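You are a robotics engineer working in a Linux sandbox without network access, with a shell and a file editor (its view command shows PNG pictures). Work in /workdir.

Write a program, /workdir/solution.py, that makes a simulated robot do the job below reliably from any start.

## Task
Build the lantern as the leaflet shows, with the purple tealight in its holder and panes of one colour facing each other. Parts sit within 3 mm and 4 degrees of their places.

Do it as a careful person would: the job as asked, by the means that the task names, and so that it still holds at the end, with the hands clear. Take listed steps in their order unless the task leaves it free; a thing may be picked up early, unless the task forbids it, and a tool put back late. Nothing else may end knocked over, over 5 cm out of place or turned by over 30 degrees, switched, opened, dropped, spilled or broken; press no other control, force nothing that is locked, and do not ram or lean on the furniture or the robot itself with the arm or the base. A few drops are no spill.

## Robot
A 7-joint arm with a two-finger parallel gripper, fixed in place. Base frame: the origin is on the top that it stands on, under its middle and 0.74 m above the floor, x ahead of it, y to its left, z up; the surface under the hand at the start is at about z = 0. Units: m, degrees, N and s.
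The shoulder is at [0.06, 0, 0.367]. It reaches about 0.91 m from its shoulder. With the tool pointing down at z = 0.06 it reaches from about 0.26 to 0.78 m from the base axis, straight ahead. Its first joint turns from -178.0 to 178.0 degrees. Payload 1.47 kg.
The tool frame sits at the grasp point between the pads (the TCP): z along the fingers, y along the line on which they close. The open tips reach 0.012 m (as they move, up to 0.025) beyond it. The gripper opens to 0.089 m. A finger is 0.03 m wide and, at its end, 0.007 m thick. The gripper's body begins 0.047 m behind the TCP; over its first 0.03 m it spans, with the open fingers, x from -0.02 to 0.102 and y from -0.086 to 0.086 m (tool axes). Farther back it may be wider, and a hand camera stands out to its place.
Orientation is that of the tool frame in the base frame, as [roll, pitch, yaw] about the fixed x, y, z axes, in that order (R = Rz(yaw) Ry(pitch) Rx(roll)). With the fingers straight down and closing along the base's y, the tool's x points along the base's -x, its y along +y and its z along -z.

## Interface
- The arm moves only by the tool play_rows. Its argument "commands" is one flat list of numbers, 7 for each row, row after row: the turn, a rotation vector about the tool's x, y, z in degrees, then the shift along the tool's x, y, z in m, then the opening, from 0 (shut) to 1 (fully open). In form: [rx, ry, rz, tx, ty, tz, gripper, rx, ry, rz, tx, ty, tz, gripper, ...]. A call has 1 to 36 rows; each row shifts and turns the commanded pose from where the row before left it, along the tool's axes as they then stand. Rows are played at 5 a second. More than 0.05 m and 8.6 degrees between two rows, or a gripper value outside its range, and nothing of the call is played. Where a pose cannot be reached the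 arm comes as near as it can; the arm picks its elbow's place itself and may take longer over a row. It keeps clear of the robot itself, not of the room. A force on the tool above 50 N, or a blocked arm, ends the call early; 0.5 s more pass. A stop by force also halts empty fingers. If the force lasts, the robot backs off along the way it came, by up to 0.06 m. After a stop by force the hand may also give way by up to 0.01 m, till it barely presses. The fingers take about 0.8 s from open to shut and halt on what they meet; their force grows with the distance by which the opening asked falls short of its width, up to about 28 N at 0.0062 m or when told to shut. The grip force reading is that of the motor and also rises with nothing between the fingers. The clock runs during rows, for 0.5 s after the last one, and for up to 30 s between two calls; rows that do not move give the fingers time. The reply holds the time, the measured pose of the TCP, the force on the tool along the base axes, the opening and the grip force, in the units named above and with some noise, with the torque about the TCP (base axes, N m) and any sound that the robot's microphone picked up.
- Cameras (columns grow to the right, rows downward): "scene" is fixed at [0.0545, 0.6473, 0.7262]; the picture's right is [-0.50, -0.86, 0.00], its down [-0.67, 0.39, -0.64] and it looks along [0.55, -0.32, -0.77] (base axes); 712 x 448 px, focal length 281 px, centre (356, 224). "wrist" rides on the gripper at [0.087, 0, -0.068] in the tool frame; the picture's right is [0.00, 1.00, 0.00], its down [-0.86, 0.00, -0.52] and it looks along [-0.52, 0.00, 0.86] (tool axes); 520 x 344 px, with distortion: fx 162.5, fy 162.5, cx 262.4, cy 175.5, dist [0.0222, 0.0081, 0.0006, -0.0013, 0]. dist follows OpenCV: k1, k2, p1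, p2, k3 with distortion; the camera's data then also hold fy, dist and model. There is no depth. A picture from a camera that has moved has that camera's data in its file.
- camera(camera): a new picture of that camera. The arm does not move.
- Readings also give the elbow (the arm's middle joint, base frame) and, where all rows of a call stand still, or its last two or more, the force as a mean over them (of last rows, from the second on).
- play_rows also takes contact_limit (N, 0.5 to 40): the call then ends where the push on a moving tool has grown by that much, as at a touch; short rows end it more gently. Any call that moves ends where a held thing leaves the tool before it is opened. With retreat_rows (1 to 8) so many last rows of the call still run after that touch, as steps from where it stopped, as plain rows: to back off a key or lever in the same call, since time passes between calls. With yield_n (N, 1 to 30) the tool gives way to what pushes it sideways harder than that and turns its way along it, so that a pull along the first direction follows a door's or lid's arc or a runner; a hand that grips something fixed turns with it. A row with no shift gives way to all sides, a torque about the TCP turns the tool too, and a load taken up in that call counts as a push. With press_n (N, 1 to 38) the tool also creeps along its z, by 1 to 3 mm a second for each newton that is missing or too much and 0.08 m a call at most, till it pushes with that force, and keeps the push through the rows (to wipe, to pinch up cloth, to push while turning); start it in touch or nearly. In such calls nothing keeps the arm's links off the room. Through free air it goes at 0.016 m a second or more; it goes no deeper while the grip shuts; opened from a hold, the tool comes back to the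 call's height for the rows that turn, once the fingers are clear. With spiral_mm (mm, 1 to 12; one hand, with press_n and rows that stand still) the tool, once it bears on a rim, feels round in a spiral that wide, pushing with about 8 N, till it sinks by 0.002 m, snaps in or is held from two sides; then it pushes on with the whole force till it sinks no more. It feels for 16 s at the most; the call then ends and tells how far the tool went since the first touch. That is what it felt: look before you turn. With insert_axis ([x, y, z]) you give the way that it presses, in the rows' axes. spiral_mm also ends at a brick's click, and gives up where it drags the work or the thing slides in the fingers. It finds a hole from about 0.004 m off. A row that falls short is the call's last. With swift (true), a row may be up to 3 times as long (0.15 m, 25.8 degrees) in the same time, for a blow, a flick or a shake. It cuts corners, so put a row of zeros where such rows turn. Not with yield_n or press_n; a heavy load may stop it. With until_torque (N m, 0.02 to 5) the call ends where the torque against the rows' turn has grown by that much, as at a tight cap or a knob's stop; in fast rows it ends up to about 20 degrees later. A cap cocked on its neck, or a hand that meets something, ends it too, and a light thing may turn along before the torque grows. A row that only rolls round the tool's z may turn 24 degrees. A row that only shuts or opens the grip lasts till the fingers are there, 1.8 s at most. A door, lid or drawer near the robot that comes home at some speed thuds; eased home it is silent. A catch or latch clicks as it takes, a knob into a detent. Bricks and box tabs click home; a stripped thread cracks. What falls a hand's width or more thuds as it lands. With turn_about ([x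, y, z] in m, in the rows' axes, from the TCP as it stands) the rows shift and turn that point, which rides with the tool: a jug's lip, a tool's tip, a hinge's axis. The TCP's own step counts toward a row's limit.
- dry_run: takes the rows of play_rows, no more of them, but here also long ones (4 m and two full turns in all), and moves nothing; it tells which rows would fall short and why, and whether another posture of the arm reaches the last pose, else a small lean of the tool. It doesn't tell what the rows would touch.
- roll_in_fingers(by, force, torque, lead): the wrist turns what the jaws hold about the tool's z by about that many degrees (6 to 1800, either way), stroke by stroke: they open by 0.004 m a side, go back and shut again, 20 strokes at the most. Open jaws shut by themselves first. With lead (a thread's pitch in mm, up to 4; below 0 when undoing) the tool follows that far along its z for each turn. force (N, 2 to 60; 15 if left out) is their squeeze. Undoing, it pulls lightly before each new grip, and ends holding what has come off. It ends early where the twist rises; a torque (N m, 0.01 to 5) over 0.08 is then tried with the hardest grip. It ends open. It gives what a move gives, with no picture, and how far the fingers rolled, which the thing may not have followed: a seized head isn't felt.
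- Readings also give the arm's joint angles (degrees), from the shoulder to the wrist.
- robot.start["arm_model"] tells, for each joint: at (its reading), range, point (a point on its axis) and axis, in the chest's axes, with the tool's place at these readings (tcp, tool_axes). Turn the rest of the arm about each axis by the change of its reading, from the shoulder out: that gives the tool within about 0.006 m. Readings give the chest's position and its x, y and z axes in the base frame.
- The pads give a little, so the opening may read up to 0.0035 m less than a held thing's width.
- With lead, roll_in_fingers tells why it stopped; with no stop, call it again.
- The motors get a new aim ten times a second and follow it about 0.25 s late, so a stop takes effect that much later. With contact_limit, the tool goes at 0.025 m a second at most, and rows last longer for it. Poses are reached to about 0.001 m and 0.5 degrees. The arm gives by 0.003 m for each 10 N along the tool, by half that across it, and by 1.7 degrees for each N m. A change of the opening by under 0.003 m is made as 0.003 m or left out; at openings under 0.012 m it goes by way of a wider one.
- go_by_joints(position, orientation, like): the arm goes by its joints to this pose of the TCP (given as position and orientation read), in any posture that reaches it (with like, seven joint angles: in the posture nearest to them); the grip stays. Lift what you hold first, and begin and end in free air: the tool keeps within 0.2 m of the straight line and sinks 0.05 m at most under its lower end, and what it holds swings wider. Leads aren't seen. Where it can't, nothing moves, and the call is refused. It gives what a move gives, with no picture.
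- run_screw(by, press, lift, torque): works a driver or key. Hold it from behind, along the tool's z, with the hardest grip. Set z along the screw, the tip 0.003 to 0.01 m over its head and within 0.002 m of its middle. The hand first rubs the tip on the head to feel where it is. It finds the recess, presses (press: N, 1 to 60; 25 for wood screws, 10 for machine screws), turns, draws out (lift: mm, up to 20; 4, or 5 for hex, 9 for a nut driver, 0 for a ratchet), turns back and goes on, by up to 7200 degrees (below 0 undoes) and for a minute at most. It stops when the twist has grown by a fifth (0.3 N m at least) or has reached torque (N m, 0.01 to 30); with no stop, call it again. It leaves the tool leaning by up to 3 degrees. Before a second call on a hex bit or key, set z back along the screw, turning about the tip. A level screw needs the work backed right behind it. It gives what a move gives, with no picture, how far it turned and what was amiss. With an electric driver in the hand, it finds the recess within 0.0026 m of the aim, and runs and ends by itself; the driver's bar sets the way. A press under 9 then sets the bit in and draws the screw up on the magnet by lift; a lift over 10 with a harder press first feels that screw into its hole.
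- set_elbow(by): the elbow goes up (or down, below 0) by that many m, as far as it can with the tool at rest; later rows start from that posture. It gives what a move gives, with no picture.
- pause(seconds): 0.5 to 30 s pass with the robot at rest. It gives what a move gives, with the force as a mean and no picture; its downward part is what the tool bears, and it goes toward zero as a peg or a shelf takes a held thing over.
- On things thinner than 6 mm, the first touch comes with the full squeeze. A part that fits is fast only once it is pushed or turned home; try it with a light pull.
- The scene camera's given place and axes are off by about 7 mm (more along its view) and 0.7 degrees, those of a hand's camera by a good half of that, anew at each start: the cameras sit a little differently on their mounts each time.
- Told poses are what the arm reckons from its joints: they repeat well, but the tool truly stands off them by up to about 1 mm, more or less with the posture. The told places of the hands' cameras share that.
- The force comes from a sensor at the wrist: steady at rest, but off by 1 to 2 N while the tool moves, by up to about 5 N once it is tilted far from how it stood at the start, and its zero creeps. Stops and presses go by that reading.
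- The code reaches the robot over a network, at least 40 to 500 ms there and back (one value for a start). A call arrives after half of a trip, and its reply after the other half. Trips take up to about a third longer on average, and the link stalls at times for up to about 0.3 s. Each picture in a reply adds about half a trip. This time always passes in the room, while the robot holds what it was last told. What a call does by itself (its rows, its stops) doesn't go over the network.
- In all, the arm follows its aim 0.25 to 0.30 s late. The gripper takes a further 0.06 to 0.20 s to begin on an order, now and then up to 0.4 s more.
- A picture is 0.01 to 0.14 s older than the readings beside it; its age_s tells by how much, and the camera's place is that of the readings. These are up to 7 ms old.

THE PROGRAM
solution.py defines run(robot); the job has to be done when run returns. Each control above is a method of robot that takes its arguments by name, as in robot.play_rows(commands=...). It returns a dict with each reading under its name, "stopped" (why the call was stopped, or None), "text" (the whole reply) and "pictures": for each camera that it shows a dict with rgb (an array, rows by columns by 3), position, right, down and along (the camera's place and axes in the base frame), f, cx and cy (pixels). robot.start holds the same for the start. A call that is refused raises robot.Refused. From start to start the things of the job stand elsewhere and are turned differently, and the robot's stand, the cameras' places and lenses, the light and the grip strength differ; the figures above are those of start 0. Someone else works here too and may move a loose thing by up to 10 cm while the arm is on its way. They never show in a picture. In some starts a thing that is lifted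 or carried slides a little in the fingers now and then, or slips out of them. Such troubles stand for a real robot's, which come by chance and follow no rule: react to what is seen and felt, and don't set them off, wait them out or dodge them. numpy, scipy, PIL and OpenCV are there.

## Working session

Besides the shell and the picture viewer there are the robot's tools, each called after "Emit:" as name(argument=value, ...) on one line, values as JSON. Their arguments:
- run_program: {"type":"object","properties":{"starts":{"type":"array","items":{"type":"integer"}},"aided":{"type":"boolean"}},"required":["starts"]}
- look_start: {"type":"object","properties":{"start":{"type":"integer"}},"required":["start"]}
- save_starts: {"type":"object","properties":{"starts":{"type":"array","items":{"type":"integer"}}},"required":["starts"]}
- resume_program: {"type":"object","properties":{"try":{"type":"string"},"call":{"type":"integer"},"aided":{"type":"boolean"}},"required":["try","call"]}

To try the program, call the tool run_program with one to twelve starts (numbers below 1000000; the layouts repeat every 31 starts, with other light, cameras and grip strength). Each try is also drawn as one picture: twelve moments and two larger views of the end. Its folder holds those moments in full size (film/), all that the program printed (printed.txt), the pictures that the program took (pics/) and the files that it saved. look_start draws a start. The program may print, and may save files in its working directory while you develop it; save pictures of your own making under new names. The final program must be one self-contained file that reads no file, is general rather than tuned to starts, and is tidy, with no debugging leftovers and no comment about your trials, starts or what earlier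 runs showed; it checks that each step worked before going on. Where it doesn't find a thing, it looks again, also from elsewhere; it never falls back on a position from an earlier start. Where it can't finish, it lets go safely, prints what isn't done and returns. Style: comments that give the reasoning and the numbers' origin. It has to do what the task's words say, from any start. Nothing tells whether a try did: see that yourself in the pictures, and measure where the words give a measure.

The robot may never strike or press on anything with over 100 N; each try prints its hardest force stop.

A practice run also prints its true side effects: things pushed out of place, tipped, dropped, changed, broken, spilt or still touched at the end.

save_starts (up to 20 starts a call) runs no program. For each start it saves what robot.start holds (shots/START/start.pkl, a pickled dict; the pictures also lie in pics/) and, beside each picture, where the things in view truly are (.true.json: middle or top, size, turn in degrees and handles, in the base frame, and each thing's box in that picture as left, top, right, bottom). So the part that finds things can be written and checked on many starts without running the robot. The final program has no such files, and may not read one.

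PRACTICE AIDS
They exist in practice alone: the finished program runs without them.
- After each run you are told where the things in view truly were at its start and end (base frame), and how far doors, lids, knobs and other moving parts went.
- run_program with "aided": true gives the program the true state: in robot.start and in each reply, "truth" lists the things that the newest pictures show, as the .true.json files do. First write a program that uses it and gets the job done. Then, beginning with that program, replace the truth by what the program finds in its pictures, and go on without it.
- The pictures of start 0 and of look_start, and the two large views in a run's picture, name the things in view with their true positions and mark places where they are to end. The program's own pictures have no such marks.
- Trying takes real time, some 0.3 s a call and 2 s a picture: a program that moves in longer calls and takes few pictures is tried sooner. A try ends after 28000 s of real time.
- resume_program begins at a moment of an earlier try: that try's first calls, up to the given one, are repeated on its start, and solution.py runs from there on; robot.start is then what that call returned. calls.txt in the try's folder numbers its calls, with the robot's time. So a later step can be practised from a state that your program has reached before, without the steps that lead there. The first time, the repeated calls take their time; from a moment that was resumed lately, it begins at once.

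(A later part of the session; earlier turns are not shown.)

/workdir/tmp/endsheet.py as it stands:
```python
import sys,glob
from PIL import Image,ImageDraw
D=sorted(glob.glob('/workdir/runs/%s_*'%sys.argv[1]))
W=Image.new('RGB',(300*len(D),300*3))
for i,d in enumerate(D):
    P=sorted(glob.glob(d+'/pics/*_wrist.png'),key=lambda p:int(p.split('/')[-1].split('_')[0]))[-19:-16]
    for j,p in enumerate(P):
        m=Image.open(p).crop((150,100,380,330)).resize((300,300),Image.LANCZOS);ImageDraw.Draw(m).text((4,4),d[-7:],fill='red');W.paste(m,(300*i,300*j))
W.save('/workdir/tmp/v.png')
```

View /workdir/tmp/v.png

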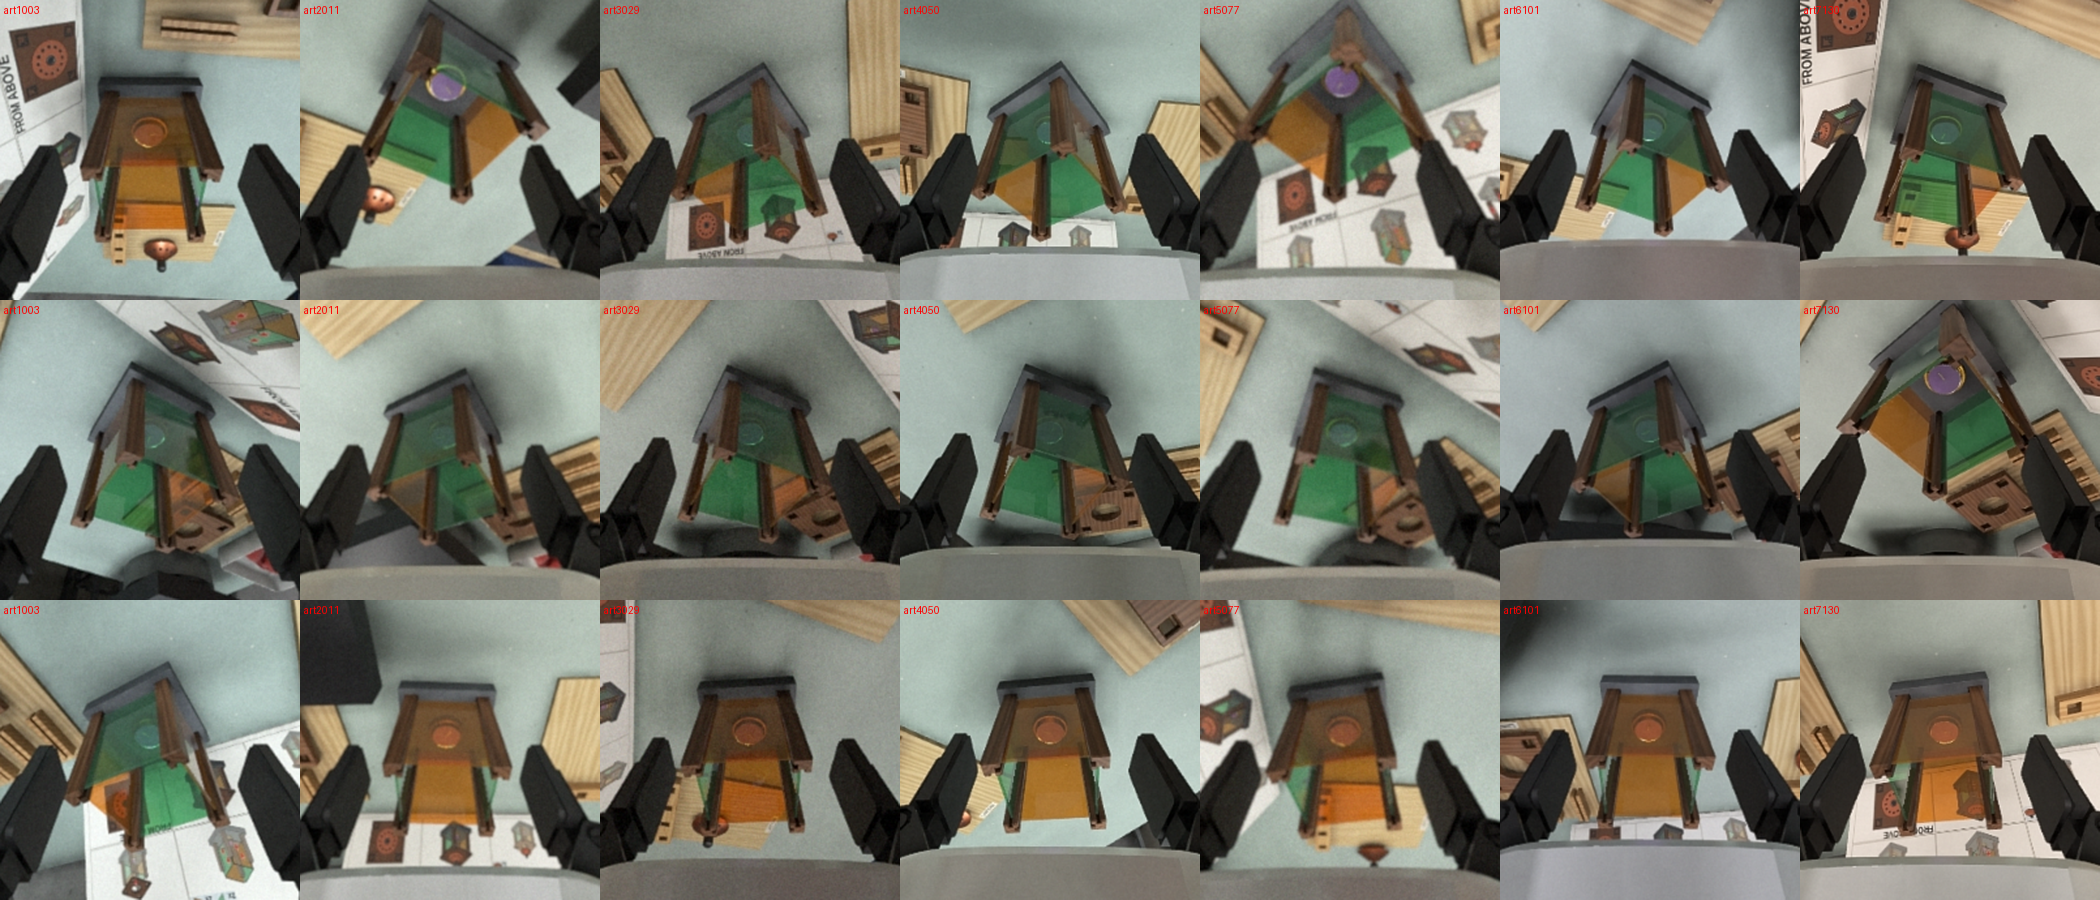

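View /workdir/runs/050_start6101/film.png

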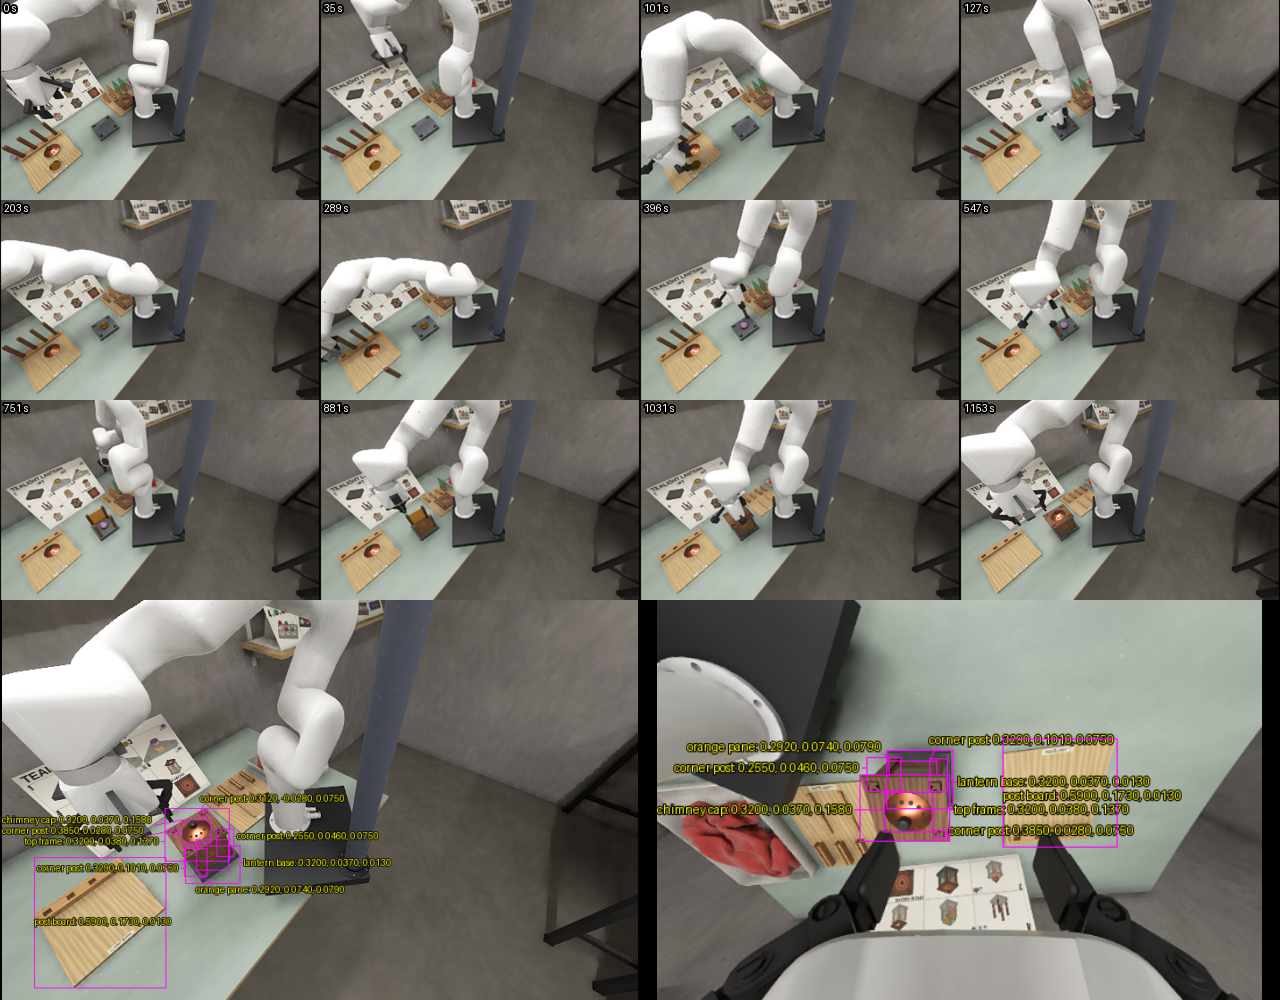

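```bash
cd /workdir && grep -n -i "aside\|in the way\|clear_way\|def make_room" solution.py | head -30; sed -n 1,5p runs/050_start6101/calls.txt | cut -c1-250; awk '{print substr($0,1,170)}' runs/050_start6101/calls.txt | sed -n 95,190p; wc -l solution.py
```

```text
341:        """Leaves the start posture, which may have the wrist at its stop and the elbow aside."""
583:        aside = corner * max(0.0, 1 - abs(pitch) / 45) ** 2
584:        pose = place @ shift(x=-aside) @ hand_down(0, pitch) @ shift(corner, 0, -fingertip(width))
1234:            aside = shift(*length * unit(angle)) @ T
1235:            yield [T, aside, rise @ aside]
1309:        for far, slant, aside, twist, outward in itertools.product(
1311:            toward = unit(azimuth + side + aside)
1314:            T = turn(*-outward * unit(azimuth + 90)) @ hand_down(azimuth + side + aside + twist)
1321:                cost = 12 * far - slant / 20 + abs(aside) / 30 + abs(twist) / 90 + outward / 30
1613:        One picture can tell no more than that, since a shadow's edge may draw its fit 4 mm aside.
1917:            aside = shift(*MM * (along * unit(jaws + 90) + across * unit(jaws)))
1918:            height = self.lower(aside @ mouth, aside @ seat, press)
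1970:            # The posts' play lets the frame stand 3 mm aside; it follows the cap to the middle.
2022:    def set_aside(self, part, firmly=True):
2034:        return other and self.set_aside(other)
2061:            remedies = (self.set_aside, self.drag, self.clear_round,
2062:                        functools.partial(self.set_aside, firmly=False))
1 1.3 s play_rows
2 4.6 s play_rows
3 5.9 s set_elbow
4 8.1 s go_by_joints
5 10.7 s go_by_joints
95 204.8 s go_by_joints
96 206.0 s play_rows
97 206.3 s camera
98 210.4 s play_rows
99 212.1 s play_rows
100 213.7 s play_rows
101 215.7 s play_rows
102 217.5 s play_rows
103 219.1 s play_rows
104 220.3 s go_by_joints
105 221.6 s go_by_joints
106 222.7 s go_by_joints
107 224.0 s go_by_joints
108 225.2 s go_by_joints
109 226.6 s go_by_joints
110 229.6 s play_rows
111 230.6 s play_rows
112 233.0 s play_rows
113 234.1 s play_rows
114 235.1 s play_rows
115 236.1 s play_rows
116 237.1 s play_rows
117 238.1 s play_rows
118 239.1 s play_rows
119 242.5 s play_rows
120 243.5 s play_rows
121 246.9 s play_rows
122 248.3 s play_rows
123 249.7 s play_rows
124 250.8 s play_rows
125 252.9 s go_by_joints
126 254.9 s go_by_joints
127 256.5 s play_rows
128 258.3 s play_rows
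129 258.6 s camera
130 262.0 s go_by_joints
131 262.2 s camera
132 264.9 s go_by_joints
133 267.4 s go_by_joints
134 267.6 s camera
135 271.4 s play_rows
136 272.6 s play_rows
137 275.5 s go_by_joints
138 278.4 s go_by_joints
139 281.4 s go_by_joints
140 285.0 s play_rows
141 285.2 s camera
142 289.2 s play_rows
143 290.2 s play_rows
144 291.4 s play_rows
145 292.5 s play_rows
146 293.5 s play_rows
147 294.5 s play_rows
148 295.6 s play_rows
149 296.6 s play_rows
150 297.6 s play_rows
151 299.5 s play_rows
152 302.1 s play_rows
153 304.5 s play_rows
154 305.9 s go_by_joints
155 307.3 s go_by_joints
156 308.7 s go_by_joints
157 310.0 s go_by_joints
158 311.6 s go_by_joints
159 313.0 s go_by_joints
160 314.4 s go_by_joints
161 320.3 s play_rows
162 320.6 s camera
163 321.7 s play_rows
164 323.7 s play_rows
165 324.7 s play_rows
166 328.1 s play_rows
167 329.6 s play_rows
168 331.2 s play_rows
169 332.6 s play_rows
170 333.7 s play_rows
171 336.6 s go_by_joints
172 338.2 s play_rows
173 338.5 s camera
174 341.6 s go_by_joints
175 341.9 s camera
176 345.0 s go_by_joints
177 345.2 s camera
178 346.8 s play_rows
179 348.5 s go_by_joints
180 350.0 s go_by_joints
181 351.0 s play_rows
182 351.2 s camera
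183 353.5 s go_by_joints
184 353.9 s camera
185 356.2 s go_by_joints
186 356.4 s camera
187 359.6 s play_rows
188 361.0 s play_rows
189 363.1 s go_by_joints
190 364.7 s play_rows
2124 solution.py
```

View /workdir/runs/050_start6101/film/05_289s.png

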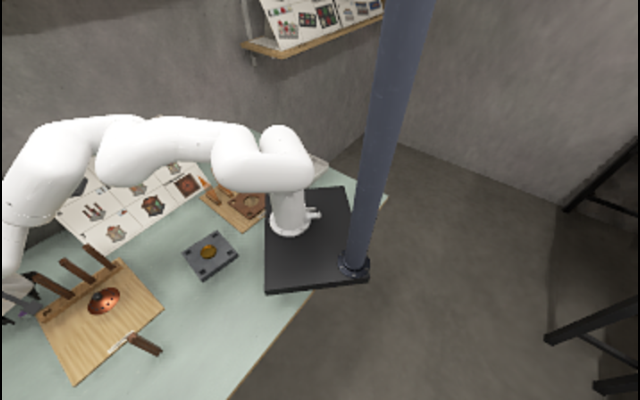

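Emit:
run_program(starts=[8207,9311,10422,11533,12644,13755,14866,15977])

```text
start 8207: the program ran to its end; ended at 1256 s after 641 calls; force stops 0; side effects: none; picture: runs/051_start8207/film.png
truly, at the start (base frame, m): lantern base middle [0.396, 0.099, 0.013], turned -71.0 degrees; corner post middle [0.784, 0.236, 0.076], turned 45.0 degrees; orange pane middle [0.397, -0.1, 0.062], turned -46.0 degrees; corner post middle [0.745, 0.198, 0.076], turned 135.0 degrees; green pane middle [0.32, -0.176, 0.062], turned -46.0 degrees; corner post middle [0.707, 0.16, 0.076], turned 45.0 degrees; orange pane middle [0.358, -0.138, 0.062], turned -46.0 degrees; corner post middle [0.669, 0.121, 0.076], turned 135.0 degrees; green pane middle [0.281, -0.213, 0.062], turned -46.0 degrees; candle holder middle [0.595, 0.236, 0.016], turned 18.0 degrees; purple tealight middle [0.756, 0.286, 0.017], turned 177.0 degrees; top frame middle [0.251, -0.069, 0.022], turned -136.0 degrees; chimney cap middle [0.662, 0.366, 0.032], turned -102.0 degrees; lantern leaflet middle [0.711, -0.095, 0.133], turned -138.0 degrees; pane board middle [0.288, -0.107, 0.014], turned -136.0 degrees
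truly, at the end (base frame, m): lantern base middle [0.396, 0.099, 0.013], turned -71.0 degrees; corner post middle [0.338, 0.127, 0.075], turned -71.0 degrees; orange pane middle [0.381, 0.142, 0.079], turned 19.0 degrees; corner post middle [0.425, 0.157, 0.075], turned -161.0 degrees; corner post middle [0.368, 0.04, 0.075], turned 19.0 degrees; corner post middle [0.455, 0.07, 0.075], turned 109.0 degrees; top frame middle [0.397, 0.099, 0.137], turned -71.0 degrees; chimney cap middle [0.396, 0.099, 0.158], turned -113.0 degrees; pane board middle [0.287, -0.107, 0.014], turned -136.0 degrees
The lantern is built.

start 9311: the program ran to its end; ended at 1159 s after 652 calls; force stops 0; side effects: none; picture: runs/051_start9311/film.png
truly, at the start (base frame, m): lantern base middle [0.335, -0.363, 0.013], turned 6.0 degrees; corner post middle [0.729, -0.383, 0.076], turned 3.0 degrees; orange pane middle [0.206, -0.328, 0.062], turned -88.0 degrees; corner post middle [0.675, -0.386, 0.076], turned 93.0 degrees; green pane middle [0.098, -0.332, 0.062], turned -88.0 degrees; corner post middle [0.621, -0.389, 0.076], turned 3.0 degrees; orange pane middle [0.152, -0.33, 0.062], turned -88.0 degrees; corner post middle [0.567, -0.392, 0.076], turned 93.0 degrees; green pane middle [0.044, -0.334, 0.062], turned -88.0 degrees; candle holder middle [0.671, -0.205, 0.016], turned 157.0 degrees; purple tealight middle [0.543, -0.327, 0.017], turned -120.0 degrees; top frame middle [0.118, -0.207, 0.022], turned -178.0 degrees; chimney cap middle [0.686, -0.293, 0.032], turned 10.0 degrees; post board middle [0.643, -0.296, 0.013], turned -177.0 degrees
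truly, at the end (base frame, m): lantern base middle [0.335, -0.363, 0.013], turned 6.0 degrees; corner post middle [0.376, -0.312, 0.075], turned -174.0 degrees; orange pane middle [0.29, -0.369, 0.079], turned -83.0 degrees; corner post middle [0.295, -0.414, 0.075], turned 6.0 degrees; green pane middle [0.33, -0.317, 0.079], turned 6.0 degrees; corner post middle [0.284, -0.323, 0.075], turned -84.0 degrees; corner post middle [0.386, -0.404, 0.075], turned 96.0 degrees; top frame middle [0.335, -0.364, 0.137], turned 96.0 degrees; chimney cap middle [0.336, -0.363, 0.158], turned -13.0 degrees; lantern leaflet middle [0.382, -0.548, 0.133], turned -180.0 degrees; pane board middle [0.121, -0.259, 0.014], turned -178.0 degrees
The lantern is built.

start 10422: the program ran to its end; ended at 1099 s after 713 calls; force stops 0; side effects: none; picture: runs/051_start10422/film.png
truly, at the start (base frame, m): lantern base middle [0.35, 0.051, 0.013], turned 1.0 degrees; corner post middle [0.677, 0.201, 0.076], turned 45.0 degrees; orange pane middle [0.3, -0.168, 0.062], turned -44.0 degrees; corner post middle [0.639, 0.162, 0.076], turned 135.0 degrees; green pane middle [0.225, -0.245, 0.062], turned -44.0 degrees; corner post middle [0.601, 0.124, 0.076], turned 45.0 degrees; orange pane middle [0.262, -0.206, 0.062], turned -44.0 degrees; corner post middle [0.563, 0.086, 0.076], turned 135.0 degrees; green pane middle [0.187, -0.284, 0.062], turned -44.0 degrees; candle holder middle [0.667, 0.27, 0.013], turned 42.0 degrees; purple tealight middle [0.537, 0.172, 0.017], turned -176.0 degrees; top frame middle [0.154, -0.14, 0.022], turned -134.0 degrees; chimney cap middle [0.535, 0.288, 0.032], turned -40.0 degrees; post board middle [0.555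, 0.208, 0.013], turned -135.0 degrees
truly, at the end (base frame, m): lantern base middle [0.35, 0.051, 0.013], turned 1.0 degrees; corner post middle [0.303, 0.096, 0.075], turned -88.0 degrees; corner post middle [0.395, 0.098, 0.075], turned 180.0 degrees; green pane middle [0.304, 0.049, 0.079], turned 91.0 degrees; corner post middle [0.305, 0.004, 0.075], turned 1.0 degrees; orange pane middle [0.35, 0.097, 0.079], turned 1.0 degrees; corner post middle [0.397, 0.006, 0.075], turned 92.0 degrees; top frame middle [0.35, 0.051, 0.137], turned -89.0 degrees; chimney cap middle [0.351, 0.052, 0.158], turned -54.0 degrees; post board middle [0.555, 0.208, 0.013], turned -135.0 degrees; lantern leaflet middle [0.553, -0.164, 0.133], turned -135.0 degrees
Setback: the jaws did not close on the holder as they should.
Setback: the green pane is not where it was seen.
The lantern is built.

start 11533: the program ran to its end; ended at 1021 s after 635 calls; force stops 0; side effects: none; picture: runs/051_start11533/film.png
truly, at the start (base frame, m): lantern base middle [0.417, 0.108, 0.013], turned 149.0 degrees; corner post middle [0.754, 0.194, 0.076], turned 43.0 degrees; orange pane middle [0.339, -0.122, 0.062], turned -43.0 degrees; corner post middle [0.715, 0.158, 0.076], turned 133.0 degrees; green pane middle [0.265, -0.201, 0.062], turned -43.0 degrees; corner post middle [0.675, 0.121, 0.076], turned 43.0 degrees; orange pane middle [0.302, -0.162, 0.062], turned -43.0 degrees; corner post middle [0.635, 0.084, 0.076], turned 133.0 degrees; green pane middle [0.229, -0.241, 0.062], turned -43.0 degrees; candle holder middle [0.665, 0.22, 0.016], turned 122.0 degrees; purple tealight middle [0.614, 0.149, 0.017], turned -108.0 degrees; top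 frame middle [0.192, -0.098, 0.022], turned -133.0 degrees; chimney cap middle [0.636, 0.326, 0.032], turned -19.0 degrees; lantern leaflet middle [0.606, -0.216, 0.133], turned -135.0 degrees; post board middle [0.632, 0.207, 0.013], turned -137.0 degrees; pane board middle [0.23, -0.134, 0.014], turned -133.0 degrees
truly, at the end (base frame, m): lantern base middle [0.417, 0.108, 0.013], turned 149.0 degrees; corner post middle [0.402, 0.172, 0.075], turned -121.0 degrees; corner post middle [0.481, 0.124, 0.075], turned 149.0 degrees; green pane middle [0.379, 0.133, 0.079], turned 59.0 degrees; corner post middle [0.354, 0.092, 0.075], turned -31.0 degrees; orange pane middle [0.442, 0.148, 0.079], turned -31.0 degrees; corner post middle [0.433, 0.045, 0.075], turned 59.0 degrees; top frame middle [0.418, 0.108, 0.137], turned 149.0 degrees; chimney cap middle [0.418, 0.108, 0.158], turned -34.0 degrees; post board middle [0.632, 0.207, 0.013], turned -137.0 degrees; pane board middle [0.23, -0.133, 0.014], turned -133.0 degrees
The lantern is built.

start 12644: the program ran to its end; ended at 1257 s after 735 calls; force stops 0; side effects: none; picture: runs/051_start12644/film.png
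truly, at the start (base frame, m): lantern base middle [0.23, 0.278, 0.013], turned -4.0 degrees; corner post middle [0.387, 0.621, 0.076], turned 90.0 degrees; orange pane middle [0.359, 0.096, 0.062], turned 1.0 degrees; corner post middle [0.387, 0.567, 0.076], turned -180.0 degrees; green pane middle [0.361, -0.012, 0.062], turned 1.0 degrees; corner post middle [0.387, 0.513, 0.076], turned 90.0 degrees; orange pane middle [0.36, 0.042, 0.062], turned 1.0 degrees; corner post middle [0.387, 0.459, 0.076], turned -180.0 degrees; green pane middle [0.362, -0.066, 0.062], turned 1.0 degrees; candle holder middle [0.437, 0.625, 0.013], turned -96.0 degrees; purple tealight middle [0.23, 0.464, 0.017], turned 159.0 degrees; top frame middle [0.236, 0.011, 0.022], turned -89.0 degrees; chimney cap middle [0.224, 0.568, 0.032], turned -17.0 degrees; post board middle [0.295, 0.54, 0.013], turned -90.0 degrees; lantern leaflet middle [0.569, 0.288, 0.133], turned -92.0 degrees
truly, at the end (base frame, m): lantern base middle [0.23, 0.278, 0.013], turned -4.0 degrees; corner post middle [0.273, 0.229, 0.075], turned 85.0 degrees; orange pane middle [0.276, 0.275, 0.079], turned 86.0 degrees; corner post middle [0.187, 0.327, 0.075], turned -94.0 degrees; corner post middle [0.181, 0.235, 0.075], turned -4.0 degrees; corner post middle [0.279, 0.321, 0.075], turned 176.0 degrees; green pane middle [0.234, 0.324, 0.079], turned -4.0 degrees; top frame middle [0.231, 0.279, 0.137], turned -94.0 degrees; chimney cap middle [0.23, 0.278, 0.158], turned -36.0 degrees; lantern leaflet middle [0.569, 0.288, 0.133], turned -92.0 degrees; pane board middle [0.288, 0.013, 0.014], turned -89.0 degrees; post board middle [0.295, 0.54, 0.013], turned -90.0 degrees
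Setback: the cap is not seen in its place.
The lantern is built.

start 13755: the program ran to its end; ended at 1184 s after 637 calls; force stops 0; side effects: none; picture: runs/051_start13755/film.png
truly, at the start (base frame, m): lantern base middle [0.409, -0.002, 0.013], turned -26.0 degrees; corner post middle [0.713, 0.165, 0.076], turned 45.0 degrees; orange pane middle [0.331, -0.192, 0.062], turned -49.0 degrees; corner post middle [0.675, 0.127, 0.076], turned 135.0 degrees; green pane middle [0.249, -0.263, 0.062], turned -49.0 degrees; corner post middle [0.636, 0.089, 0.076], turned 45.0 degrees; orange pane middle [0.29, -0.227, 0.062], turned -49.0 degrees; corner post middle [0.598, 0.051, 0.076], turned 135.0 degrees; green pane middle [0.208, -0.298, 0.062], turned -49.0 degrees; candle holder middle [0.688, 0.25, 0.013], turned 50.0 degrees; purple tealight middle [0.484, 0.192, 0.017], turned 117.0 degrees; top frame middle [0.188, -0.152, 0.022], turned -139.0 degrees; chimney cap middle [0.61, 0.189, 0.032], turned 160.0 degrees; lantern leaflet middle [0.595, -0.184, 0.133], turned -136.0 degrees; pane board middle [0.221, -0.192, 0.014], turned -139.0 degrees; post board middle [0.59, 0.173, 0.013], turned -135.0 degrees
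truly, at the end (base frame, m): lantern base middle [0.409, -0.002, 0.013], turned -26.0 degrees; corner post middle [0.388, 0.059, 0.075], turned -116.0 degrees; orange pane middle [0.39, -0.044, 0.079], turned -26.0 degrees; corner post middle [0.471, 0.019, 0.075], turned 154.0 degrees; green pane middle [0.368, 0.018, 0.079], turned 64.0 degrees; corner post middle [0.347, -0.023, 0.075], turned -26.0 degrees; orange pane middle [0.43, 0.039, 0.079], turned -25.0 degrees; corner post middle [0.431, -0.064, 0.075], turned 64.0 degrees; top frame middle [0.409, -0.003, 0.137], turned 154.0 degrees; chimney cap middle [0.409, -0.002, 0.158], turned 148.0 degrees; lantern leaflet middle [0.595, -0.184, 0.133], turned -136.0 degrees; pane board middle [0.222, -0.191, 0.014], turned -139.0 degrees
The lantern is built.

start 14866: the program ran to its end; ended at 1325 s after 938 calls; force stops 0; side effects: none; picture: runs/051_start14866/film.png
truly, at the start (base frame, m): lantern base middle [0.438, 0.105, 0.013], turned 16.0 degrees; corner post middle [0.783, 0.236, 0.076], turned 45.0 degrees; orange pane middle [0.393, -0.105, 0.062], turned -42.0 degrees; corner post middle [0.745, 0.198, 0.076], turned 135.0 degrees; green pane middle [0.321, -0.186, 0.062], turned -42.0 degrees; corner post middle [0.707, 0.16, 0.076], turned 45.0 degrees; orange pane middle [0.357, -0.146, 0.062], turned -42.0 degrees; corner post middle [0.669, 0.122, 0.076], turned 135.0 degrees; green pane middle [0.285, -0.226, 0.062], turned -42.0 degrees; candle holder middle [0.583, 0.212, 0.016], turned -47.0 degrees; purple tealight middle [0.72, 0.239, 0.017], turned -132.0 degrees; top frame middle [0.245, -0.085, 0.022], turned -132.0 degrees; chimney cap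 middle [0.659, 0.348, 0.032], turned -130.0 degrees; post board middle [0.661, 0.244, 0.013], turned -135.0 degrees; lantern leaflet middle [0.701, -0.102, 0.133], turned -135.0 degrees; pane board middle [0.284, -0.119, 0.014], turned -132.0 degrees
truly, at the end (base frame, m): lantern base middle [0.438, 0.105, 0.013], turned 16.0 degrees; corner post middle [0.382, 0.136, 0.075], turned -74.0 degrees; orange pane middle [0.426, 0.149, 0.079], turned 17.0 degrees; corner post middle [0.47, 0.161, 0.075], turned -164.0 degrees; green pane middle [0.395, 0.091, 0.079], turned -74.0 degrees; corner post middle [0.407, 0.048, 0.075], turned 16.0 degrees; corner post middle [0.496, 0.073, 0.075], turned 106.0 degrees; top frame middle [0.439, 0.105, 0.137], turned -74.0 degrees; chimney cap middle [0.438, 0.105, 0.158], turned -144.0 degrees; post board middle [0.661, 0.244, 0.013], turned -135.0 degrees; pane board middle [0.284, -0.119, 0.014], turned -132.0 degrees
Setback: the green pane does not go in.
The lantern is built.

start 15977: the program ran to its end; ended at 1147 s after 661 calls; force stops 0; side effects: none; picture: runs/051_start15977/film.png
truly, at the start (base frame, m): lantern base middle [0.477, 0.03, 0.013], turned 57.0 degrees; corner post middle [0.759, 0.21, 0.076], turned 46.0 degrees; orange pane middle [0.362, -0.139, 0.062], turned -55.0 degrees; corner post middle [0.721, 0.171, 0.076], turned 136.0 degrees; green pane middle [0.273, -0.201, 0.062], turned -55.0 degrees; corner post middle [0.684, 0.132, 0.076], turned 46.0 degrees; orange pane middle [0.317, -0.17, 0.062], turned -55.0 degrees; corner post middle [0.646, 0.094, 0.076], turned 136.0 degrees; green pane middle [0.229, -0.231, 0.062], turned -55.0 degrees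; candle holder middle [0.555, 0.232, 0.016], turned -155.0 degrees; purple tealight middle [0.776, 0.161, 0.014], turned -138.0 degrees; top frame middle [0.223, -0.084, 0.022], turned -145.0 degrees; chimney cap middle [0.678, 0.261, 0.032], turned -63.0 degrees; lantern leaflet middle [0.634, -0.154, 0.133], turned -136.0 degrees; pane board middle [0.253, -0.127, 0.014], turned -145.0 degrees
truly, at the end (base frame, m): lantern base middle [0.477, 0.03, 0.013], turned 57.0 degrees; corner post middle [0.464, 0.094, 0.075], turned -123.0 degrees; corner post middle [0.541, 0.044, 0.075], turned 147.0 degrees; green pane middle [0.439, 0.055, 0.079], turned 57.0 degrees; corner post middle [0.413, 0.017, 0.075], turned -33.0 degrees; orange pane middle [0.502, 0.068, 0.079], turned -33.0 degrees; corner post middle [0.49, -0.033, 0.075], turned 56.0 degrees; top frame middle [0.478, 0.03, 0.137], turned 147.0 degrees; chimney cap middle [0.478, 0.03, 0.158], turned -96.0 degrees; post board middle [0.637, 0.216, 0.013], turned -134.0 degrees; lantern leaflet middle [0.634, -0.154, 0.133], turned -136.0 degrees; pane board middle [0.253, -0.127, 0.014], turned -145.0 degrees
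The lantern is built.
```

```bash
cd /workdir && python tmp/endsheet.py 051; for d in runs/051_*; do echo $d $(ls $d/pics | grep -c wrist.png); done; sed -n 1790,2124p solution.py
```

```text
runs/051_start10422 138
runs/051_start11533 109
runs/051_start12644 130
runs/051_start13755 109
runs/051_start14866 127
runs/051_start15977 116
runs/051_start8207 110
runs/051_start9311 108
                    return whole
                halves.append(half)
        # Where the hand has no room to go the whole way, half of it will do for a start.
        return next(iter(halves), None)

    def in_the_way(self, part):
        """One of the fewest loose parts that have to go before a part can be taken, or None."""
        apart = {other: min(np.linalg.norm(other.middle - end.middle) for end in (part, self.base))
                 for other in self.loose if other is not part}
        near = [other for other in sorted(apart, key=apart.get)[:4] if apart[other] < 0.16]
        groups = (group for size in (1, 2, 3) for group in itertools.combinations(near, size))
        return next((group[0] for group in groups if self.plan_to_seat(part, group)), None)


# --------------------------------------------------------------------------
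# The job
# --------------------------------------------------------------------------

SETBACKS, SETBACKS_IN_A_ROW = 24, 9     # after so many, the job is given up
BUMP = 10       # N; five times what the force reading is off by on the move
# Where to feel for a seat, in mm along and across the jaws' faces. The jaws centre a part
# between them, so it is less sure along them. At BESIDE every part lands on its seat's rim.
BESIDE = (6, 6)
FEELING = [(0, 0), BESIDE, (0, 0), (1.5, 0), (-1.5, 0), (0, 1.5), (0, -1.5), (3, 0), (-3, 0), (1.5, 1.5),
           (-1.5, -1.5), (1.5, -1.5), (-1.5, 1.5), (4.5, 0), (-4.5, 0), (0, 3), (0, -3), (6, 0), (-6, 0)]


class Job(Planner):

    def __init__(self, robot):
        super().__init__(robot)
        self.taken_from = None

    def holding(self):
        """The pads give by up to 3.5 mm; shut on nothing, the jaws read under 1 mm."""
        return self.arm.gap > max(0.0012, self.grip.width - 0.005)

    def feel(self, T, step, force):
        """Goes to T in short rows, unless something is touched first; returns whether it was."""
        stopped = self.arm.line(T, step, contact_limit=force)
        if self.held and not self.holding():
            raise Trouble(f"the {self.held.kind.name} has slipped out of the fingers")
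        return bool(stopped)

    def reach(self, T, gap, name):
        """Brings the fingers, that far open, to T."""
        self.arm.grip(gap)
        if not self.travel(T, contact_limit=BUMP):
            raise Trouble(f"there is no clear way to the {name}")

    def pick(self, part, plan):
        arm, kind, grip = self.arm, part.kind, plan.grip
        T = plan.pose @ grip.pose
        self.reach(hover(T), grip.opening, kind.name)
        self.expect(part, self.picture())
        self.missed.append(T)
        self.grip, unloaded = grip, arm.load
        if self.feel(T, 0.003, 6):
            raise Trouble(f"the fingers met something beside the {kind.name}")
        arm.settle(T)
        off = inverse(T) @ arm.pose
        if clearance(T @ hand_boxes(grip.width)[FINGERS], self.obstacles(part)) < MM and lean(plan.pose) > 80:
            # For a flat pane, feel what it lies on; the tips come forward as they close.
            self.feel(shift(z=-0.006) @ T, 0.0005, 3)
            self.move(shift(z=fingertip(grip.width) - fingertip(grip.opening) + 0.0002) @ arm.aim)
        arm.grip(0)
        if not self.holding() or arm.gap > grip.width + 0.003:
            raise Trouble(f"the jaws did not close on the {kind.name} as they should")
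        if kind.racked:
            self.draw_out(part, unloaded)
        if self.racked_poses(part):
            self.taken.append(Part(kind, plan.pose))
        self.missed.pop()
        self.loose.remove(part)
        self.held, self.taken_from = part, plan.pose
        # The jaws have centred the part; along their faces it lies as the tool's pose tells.
        self.grip = grip._replace(pose=grip.pose @ shift(off[0, 3], 0, off[2, 3]) @ turn(y=rotvec(off)[1]))
        self.check(arm.line(hover(arm.aim, kind.lift - (arm.aim - T)[2, 3]), step=0.004))

    def draw_out(self, part, unloaded):
        """Starts a part out of its slot. Held askew it would bind there, and lift its board."""
        arm = self.arm
        for _ in range(8):
            twist = (arm.load - unloaded)[5]
            if abs(twist) < 0.06:       # N m; three times the reading's noise
                break
            self.move(shift(*part.middle) @ turn(z=0.5 * np.sign(twist)) @ shift(*-part.middle) @ arm.aim)
        gripped = arm.aim
        for height in (0.006, 0.016):
            self.check(arm.line(hover(gripped, height), step=0.002))
            if (arm.load - unloaded)[2] < -2.2:     # a pane weighs 0.8 N, and a board 3.5 N or more
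                arm.line(gripped, step=0.002, contact_limit=BUMP)
                raise Trouble(f"the {part.kind.name} does not come free")

    def carry(self, T):
        if not self.holding():
            raise Trouble(f"the {self.held.kind.name} has slipped out of the fingers")
        if not self.travel(T, contact_limit=BUMP):
            raise Trouble(f"there is no clear way for the {self.held.kind.name}")

    def lower(self, mouth, seat, press):
        """Lowers the held part by way of `mouth` until it touches; returns its height over `seat`.

        It is aimed `press` deeper than the seat, so that it stops by touch.
        """
        arm, kind, grip = self.arm, self.held.kind, self.grip.pose
        above, entered, near, end = (shift(z=z) @ T @ grip for z, T in (
            (0.008, mouth), (-0.005, mouth), (0.008, seat), (-press, seat)))
        touched = self.feel(shift(z=(arm.aim - above)[2, 3]) @ above, 0.003, 5) or self.feel(above, 0.003, 5)
        if not touched:
            arm.settle(above, point=inverse(grip)[:3, 3])
        for T, step, force in ((entered, 0.001, kind.push), (near, 0.003, 9), (end, 0.001, kind.push)):
            if not touched and T[2, 3] < arm.aim[2, 3]:
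                touched = self.feel(T, step, force)
        if press and not touched:
            raise Trouble(f"the {kind.name} found nothing to rest on")
        return (arm.pose @ inverse(grip) - seat)[2, 3]

    def insert(self, mouth, seat, slack, press=0.02):
        """Brings the held part into its seat, feeling for the way in.

        A part that has slid down in the fingers stops as early as one that has missed its seat.
        So after a miss it is touched on the rim, which tells how far it has slid.
        """
        arm, entry = self.arm, (mouth - seat)[2, 3]
        jaws = bearing((mouth @ self.grip.pose)[:3, 1])
        for along, across in FEELING:
            aside = shift(*MM * (along * unit(jaws + 90) + across * unit(jaws)))
            height = self.lower(aside @ mouth, aside @ seat, press)
            if (along, across) == BESIDE:
                slid = np.clip(height - entry, 0, 0.025)        # no grip is deeper
                self.grip = self.grip._replace(pose=shift(z=slid) @ self.grip.pose)
                height -= slid
            elif height < slack:
                return
            rise = max(0.004, entry + 0.008 + 0.02 * (along == across == 0) - height)
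            self.move(shift(z=rise) @ arm.aim)
        raise Trouble(f"the {self.held.kind.name} does not go in")

    def let_go(self, pose=None):
        """Opens the jaws and draws them off the part, which is then taken to lie at `pose`."""
        if pose is not None:
            self.held.pose = pose
            self.loose.append(self.held)
        grip, self.held, self.grip = self.grip, None, None
        self.arm.grip(grip.opening)
        self.move(hover(self.arm.aim))

    def way_in(self, kind, seat):
        """A part's poses at its seat's mouth and in its seat, on the parts as they now stand."""
        mouth = seat.copy()
        if kind in (TEALIGHT, CAP):
            mouth[:2, 3] = self.built_in(FRAME if kind is CAP else HOLDER)[0].pose[:2, 3]
            seat = mouth
        elif kind is FRAME or isinstance(kind, Pane):
            posts = [inverse(seat) @ part.pose for part in self.built_in(POST)]
            posts = [T for T in posts if kind is FRAME or abs(T[1, 3]) < 0.02]
            # The posts are close to upright by now, so half of what is measured is error.
            feet, tops = (np.array([apply(T, (0, 0, z)) for T in posts]) @ (1, 1j, 0)
                          for z in (0, POST.height / 2))
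            middle = tops.mean()
            spin = np.angle(np.vdot(feet, tops - middle), deg=True)
            mouth = seat @ shift(middle.real, middle.imag) @ turn(z=spin)
        return shift(z=kind.entry) @ mouth, seat

    def place(self, plan):
        part, kind, target = self.held, self.held.kind, inverse(self.base.pose) @ plan.target
        self.carry(over(plan.target, self.grip, kind.entry))
        self.unsure = [place for place in self.open_places(kind) if distance(place.pose, target) < MM]
        view = self.picture()
        if kind is FRAME or self.grip.width > 0.08:
            self.measure_held(view)
        # The frame hides the base from a hand that holds the cap.
        self.expect(self.built_in(FRAME)[0] if kind is CAP else self.base, view)
        mouth, seat = self.way_in(kind, self.base.pose @ target)
        self.insert(mouth, shift(z=plan.drop) @ seat, kind.slack, press=0 if plan.drop else 0.02)
        self.let_go(seat)
        if plan.drop:
            self.push_home(part, plan.drop)
        if kind is CAP:
            # The posts' play lets the frame stand 3 mm aside; it follows the cap to the middle.
            for axis in 0, 1:
                self.pinch(part, self.base.pose @ target, CAP.grips, axis)

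    def set_down(self, target):
        kind = self.held.kind
        self.carry(hover(target @ self.grip.pose, kind.lift + 0.01))
        # A slot is 14 mm deep or more; anywhere else, the first touch will do.
        slack = 0.009 if self.racked_poses(Part(kind, target)) else np.inf
        # A tilted cap sinks by up to 3 cm more as it rights itself.
        self.insert(shift(z=0.014) @ target, target, slack, press=0.035)
        self.let_go(target)

    def pinch(self, part, pose, choices, axis):
        """Shuts the jaws lightly along an axis of the pose that a part should have, to push it there."""
        choices = [grip for grip in choices if abs(grip.pose[axis, 1]) > 0.95]
        for grip in self.rated(pose, choices, self.obstacles(part))[:1]:
            T = pose @ grip.pose
            self.reach(hover(T, 0.03), grip.opening, part.kind.name)
            self.grip = grip
            if not self.feel(T, 0.002, 5):
                self.arm.settle(T)
                self.arm.grip(grip.width + 0.0005)
            self.let_go()

    def straighten_posts(self):
        """A pane can leave a post leaning by up to 3 degrees; a light pinch at the top rights it."""
        choices = grips(turned(QUARTERS, shift(z=POST.height - 0.006)), 0.016, SLIGHT)     # over the panes
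        for _ in range(2):
            pinched = False
            for post in self.built_in(POST):
                upright = self.base.pose @ post.place.pose
                off = apply(inverse(upright) @ post.pose, (0, 0, POST.height))[:2]
                # The tops are measured to about 1 mm, and the grooves' mouths take up 2 mm.
                for axis in np.flatnonzero(np.abs(off) > (0.0012 if self.stuck else 0.0022)):
                    self.pinch(post, upright, choices, axis)
                    pinched = True
            if not pinched:
                return
            self.check_lantern()
            if self.open_places(POST):
                raise Trouble("a post has left its socket")

    def push_home(self, pane, height):
        """Follows a pane down its grooves with the shut fingertips, in case it has stuck on the way."""
        choices = grips(turned(QUARTERS, shift(z=pane.kind.height)), 0.0, SLIGHT, spare=0.0)
        for grip in self.rated(pane.pose, choices, self.obstacles(pane))[:1]:
            T = pane.pose @ grip.pose
            self.reach(hover(T, height + 0.015), 0.0, pane.kind.name)
            self.feel(T, 0.003, 6)
            self.move(hover(self.arm.aim))

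    def set_aside(self, part, firmly=True):
        """Moves a part to where it is easier to take; returns False if there is no way to."""
        plan = self.plan_set_down(part, part.kind.grips if firmly else part.kind.makeshifts)
        if plan:
            self.pick(part, plan)
            self.set_down(plan.target)
        return bool(plan)

    def clear_round(self, part):
        other = self.in_the_way(part)
        if other:
            self.inspect(other)
        return other and self.set_aside(other)

    def drag(self, part):
        """Slides a fallen part into reach, or away from what it lies against."""
        arm, stroke = self.arm, self.plan_drag(part)
        if stroke:
            T, step, pressed = stroke
            self.reach(hover(T), 0.0, part.kind.name)
            self.missed.append(T)       # if the part stays here, it is tried another way next time
            if not pressed:
                if self.feel(T, 0.002, 4):
                    self.move(shift(z=0.0005) @ arm.aim)
                step = between(np.eye(4), step, 1 + RUN_UP / np.linalg.norm(step[:3, 3]))
                self.feel(step @ arm.aim, 0.003, 5)
            elif self.feel(shift(z=-0.008) @ T, 0.002, 4):
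                arm.line(step @ arm.aim, step=0.003, press_n=5, insert_axis=(-T[2, :3]).tolist())
            arm.aim, part.pose = arm.pose, stroke.step @ part.pose
            self.move(hover(arm.aim))
        return bool(stroke)

    def choose(self, parts):
        """One of the parts and a plan to seat it. While none has one, things are moved to get one."""
        for _ in range(6):
            for part in parts:
                plan = self.inspect(part) and self.plan_to_seat(part)
                if plan:
                    return part, plan
            remedies = (self.set_aside, self.drag, self.clear_round,
                        functools.partial(self.set_aside, firmly=False))
            if not any(remedy(part) for remedy in remedies for part in parts):
                break
        raise Trouble(f"there is no way to bring the {parts[0].kind.name} to its place")

    def build_in(self, kind):
        """Brings one part of a step to its place, and sees that it sits there."""
        # The nearest first, since it may lie on the lantern; another if that keeps failing.
        parts = sorted((part for part in self.loose if type(part.kind) is type(kind)),
                       key=lambda part: np.linalg.norm(part.middle - self.base.middle))
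        if not parts:
            raise Trouble(f"one {kind.name} was not found")
        if kind is FRAME or isinstance(kind, Pane):
            self.straighten_posts()
        first = self.stuck // 2 % len(parts)
        part, plan = self.choose(parts[first:] + parts[:first])
        self.pick(part, plan)
        self.place(plan)
        self.check_lantern()
        if self.unsure:
            raise Trouble(f"the {self.unsure[0].kind.name} is not seen in its place")

    def free_hand(self):
        """Puts back what is still held, or else lowers it onto what is below, and opens the jaws."""
        if self.held and self.holding():
            try:
                self.set_down(self.taken_from)
            except Trouble as trouble:
                print(f"Could not put it back: {trouble}.")
                if self.held and self.holding():
                    self.feel(shift(z=-self.arm.aim[2, 3]) @ self.arm.aim, 0.002, 4)
        if self.grip:
            self.let_go()

    def build(self):
        """After any setback the hand is freed and the table looked over anew, from other places."""
        for setback in range(SETBACKS):
            try:
                self.free_hand() if setback else self.arm.stand_up()
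                self.survey(stagger=(0, 12, -12)[setback % 3])
                while self.open_places():
                    self.build_in(self.open_places()[0].kind)
                return
            except (Trouble, self.robot.Refused) as trouble:
                print(f"Setback: {trouble}.")
                self.stuck += 1
                if self.stuck == SETBACKS_IN_A_ROW:
                    return

    def withdraw(self):
        try:
            self.free_hand()
            self.travel(self.eased(self.arm.aim, 0.32))
        except (Trouble, self.robot.Refused) as trouble:
            print(f"Could not withdraw: {trouble}.")


def run(robot):
    job = Job(robot)
    job.build()
    job.withdraw()
    left = [place.kind.name for place in job.open_places()]
    print(f"Not done; still to go in: {', '.join(left)}." if left else "The lantern is built.")
```

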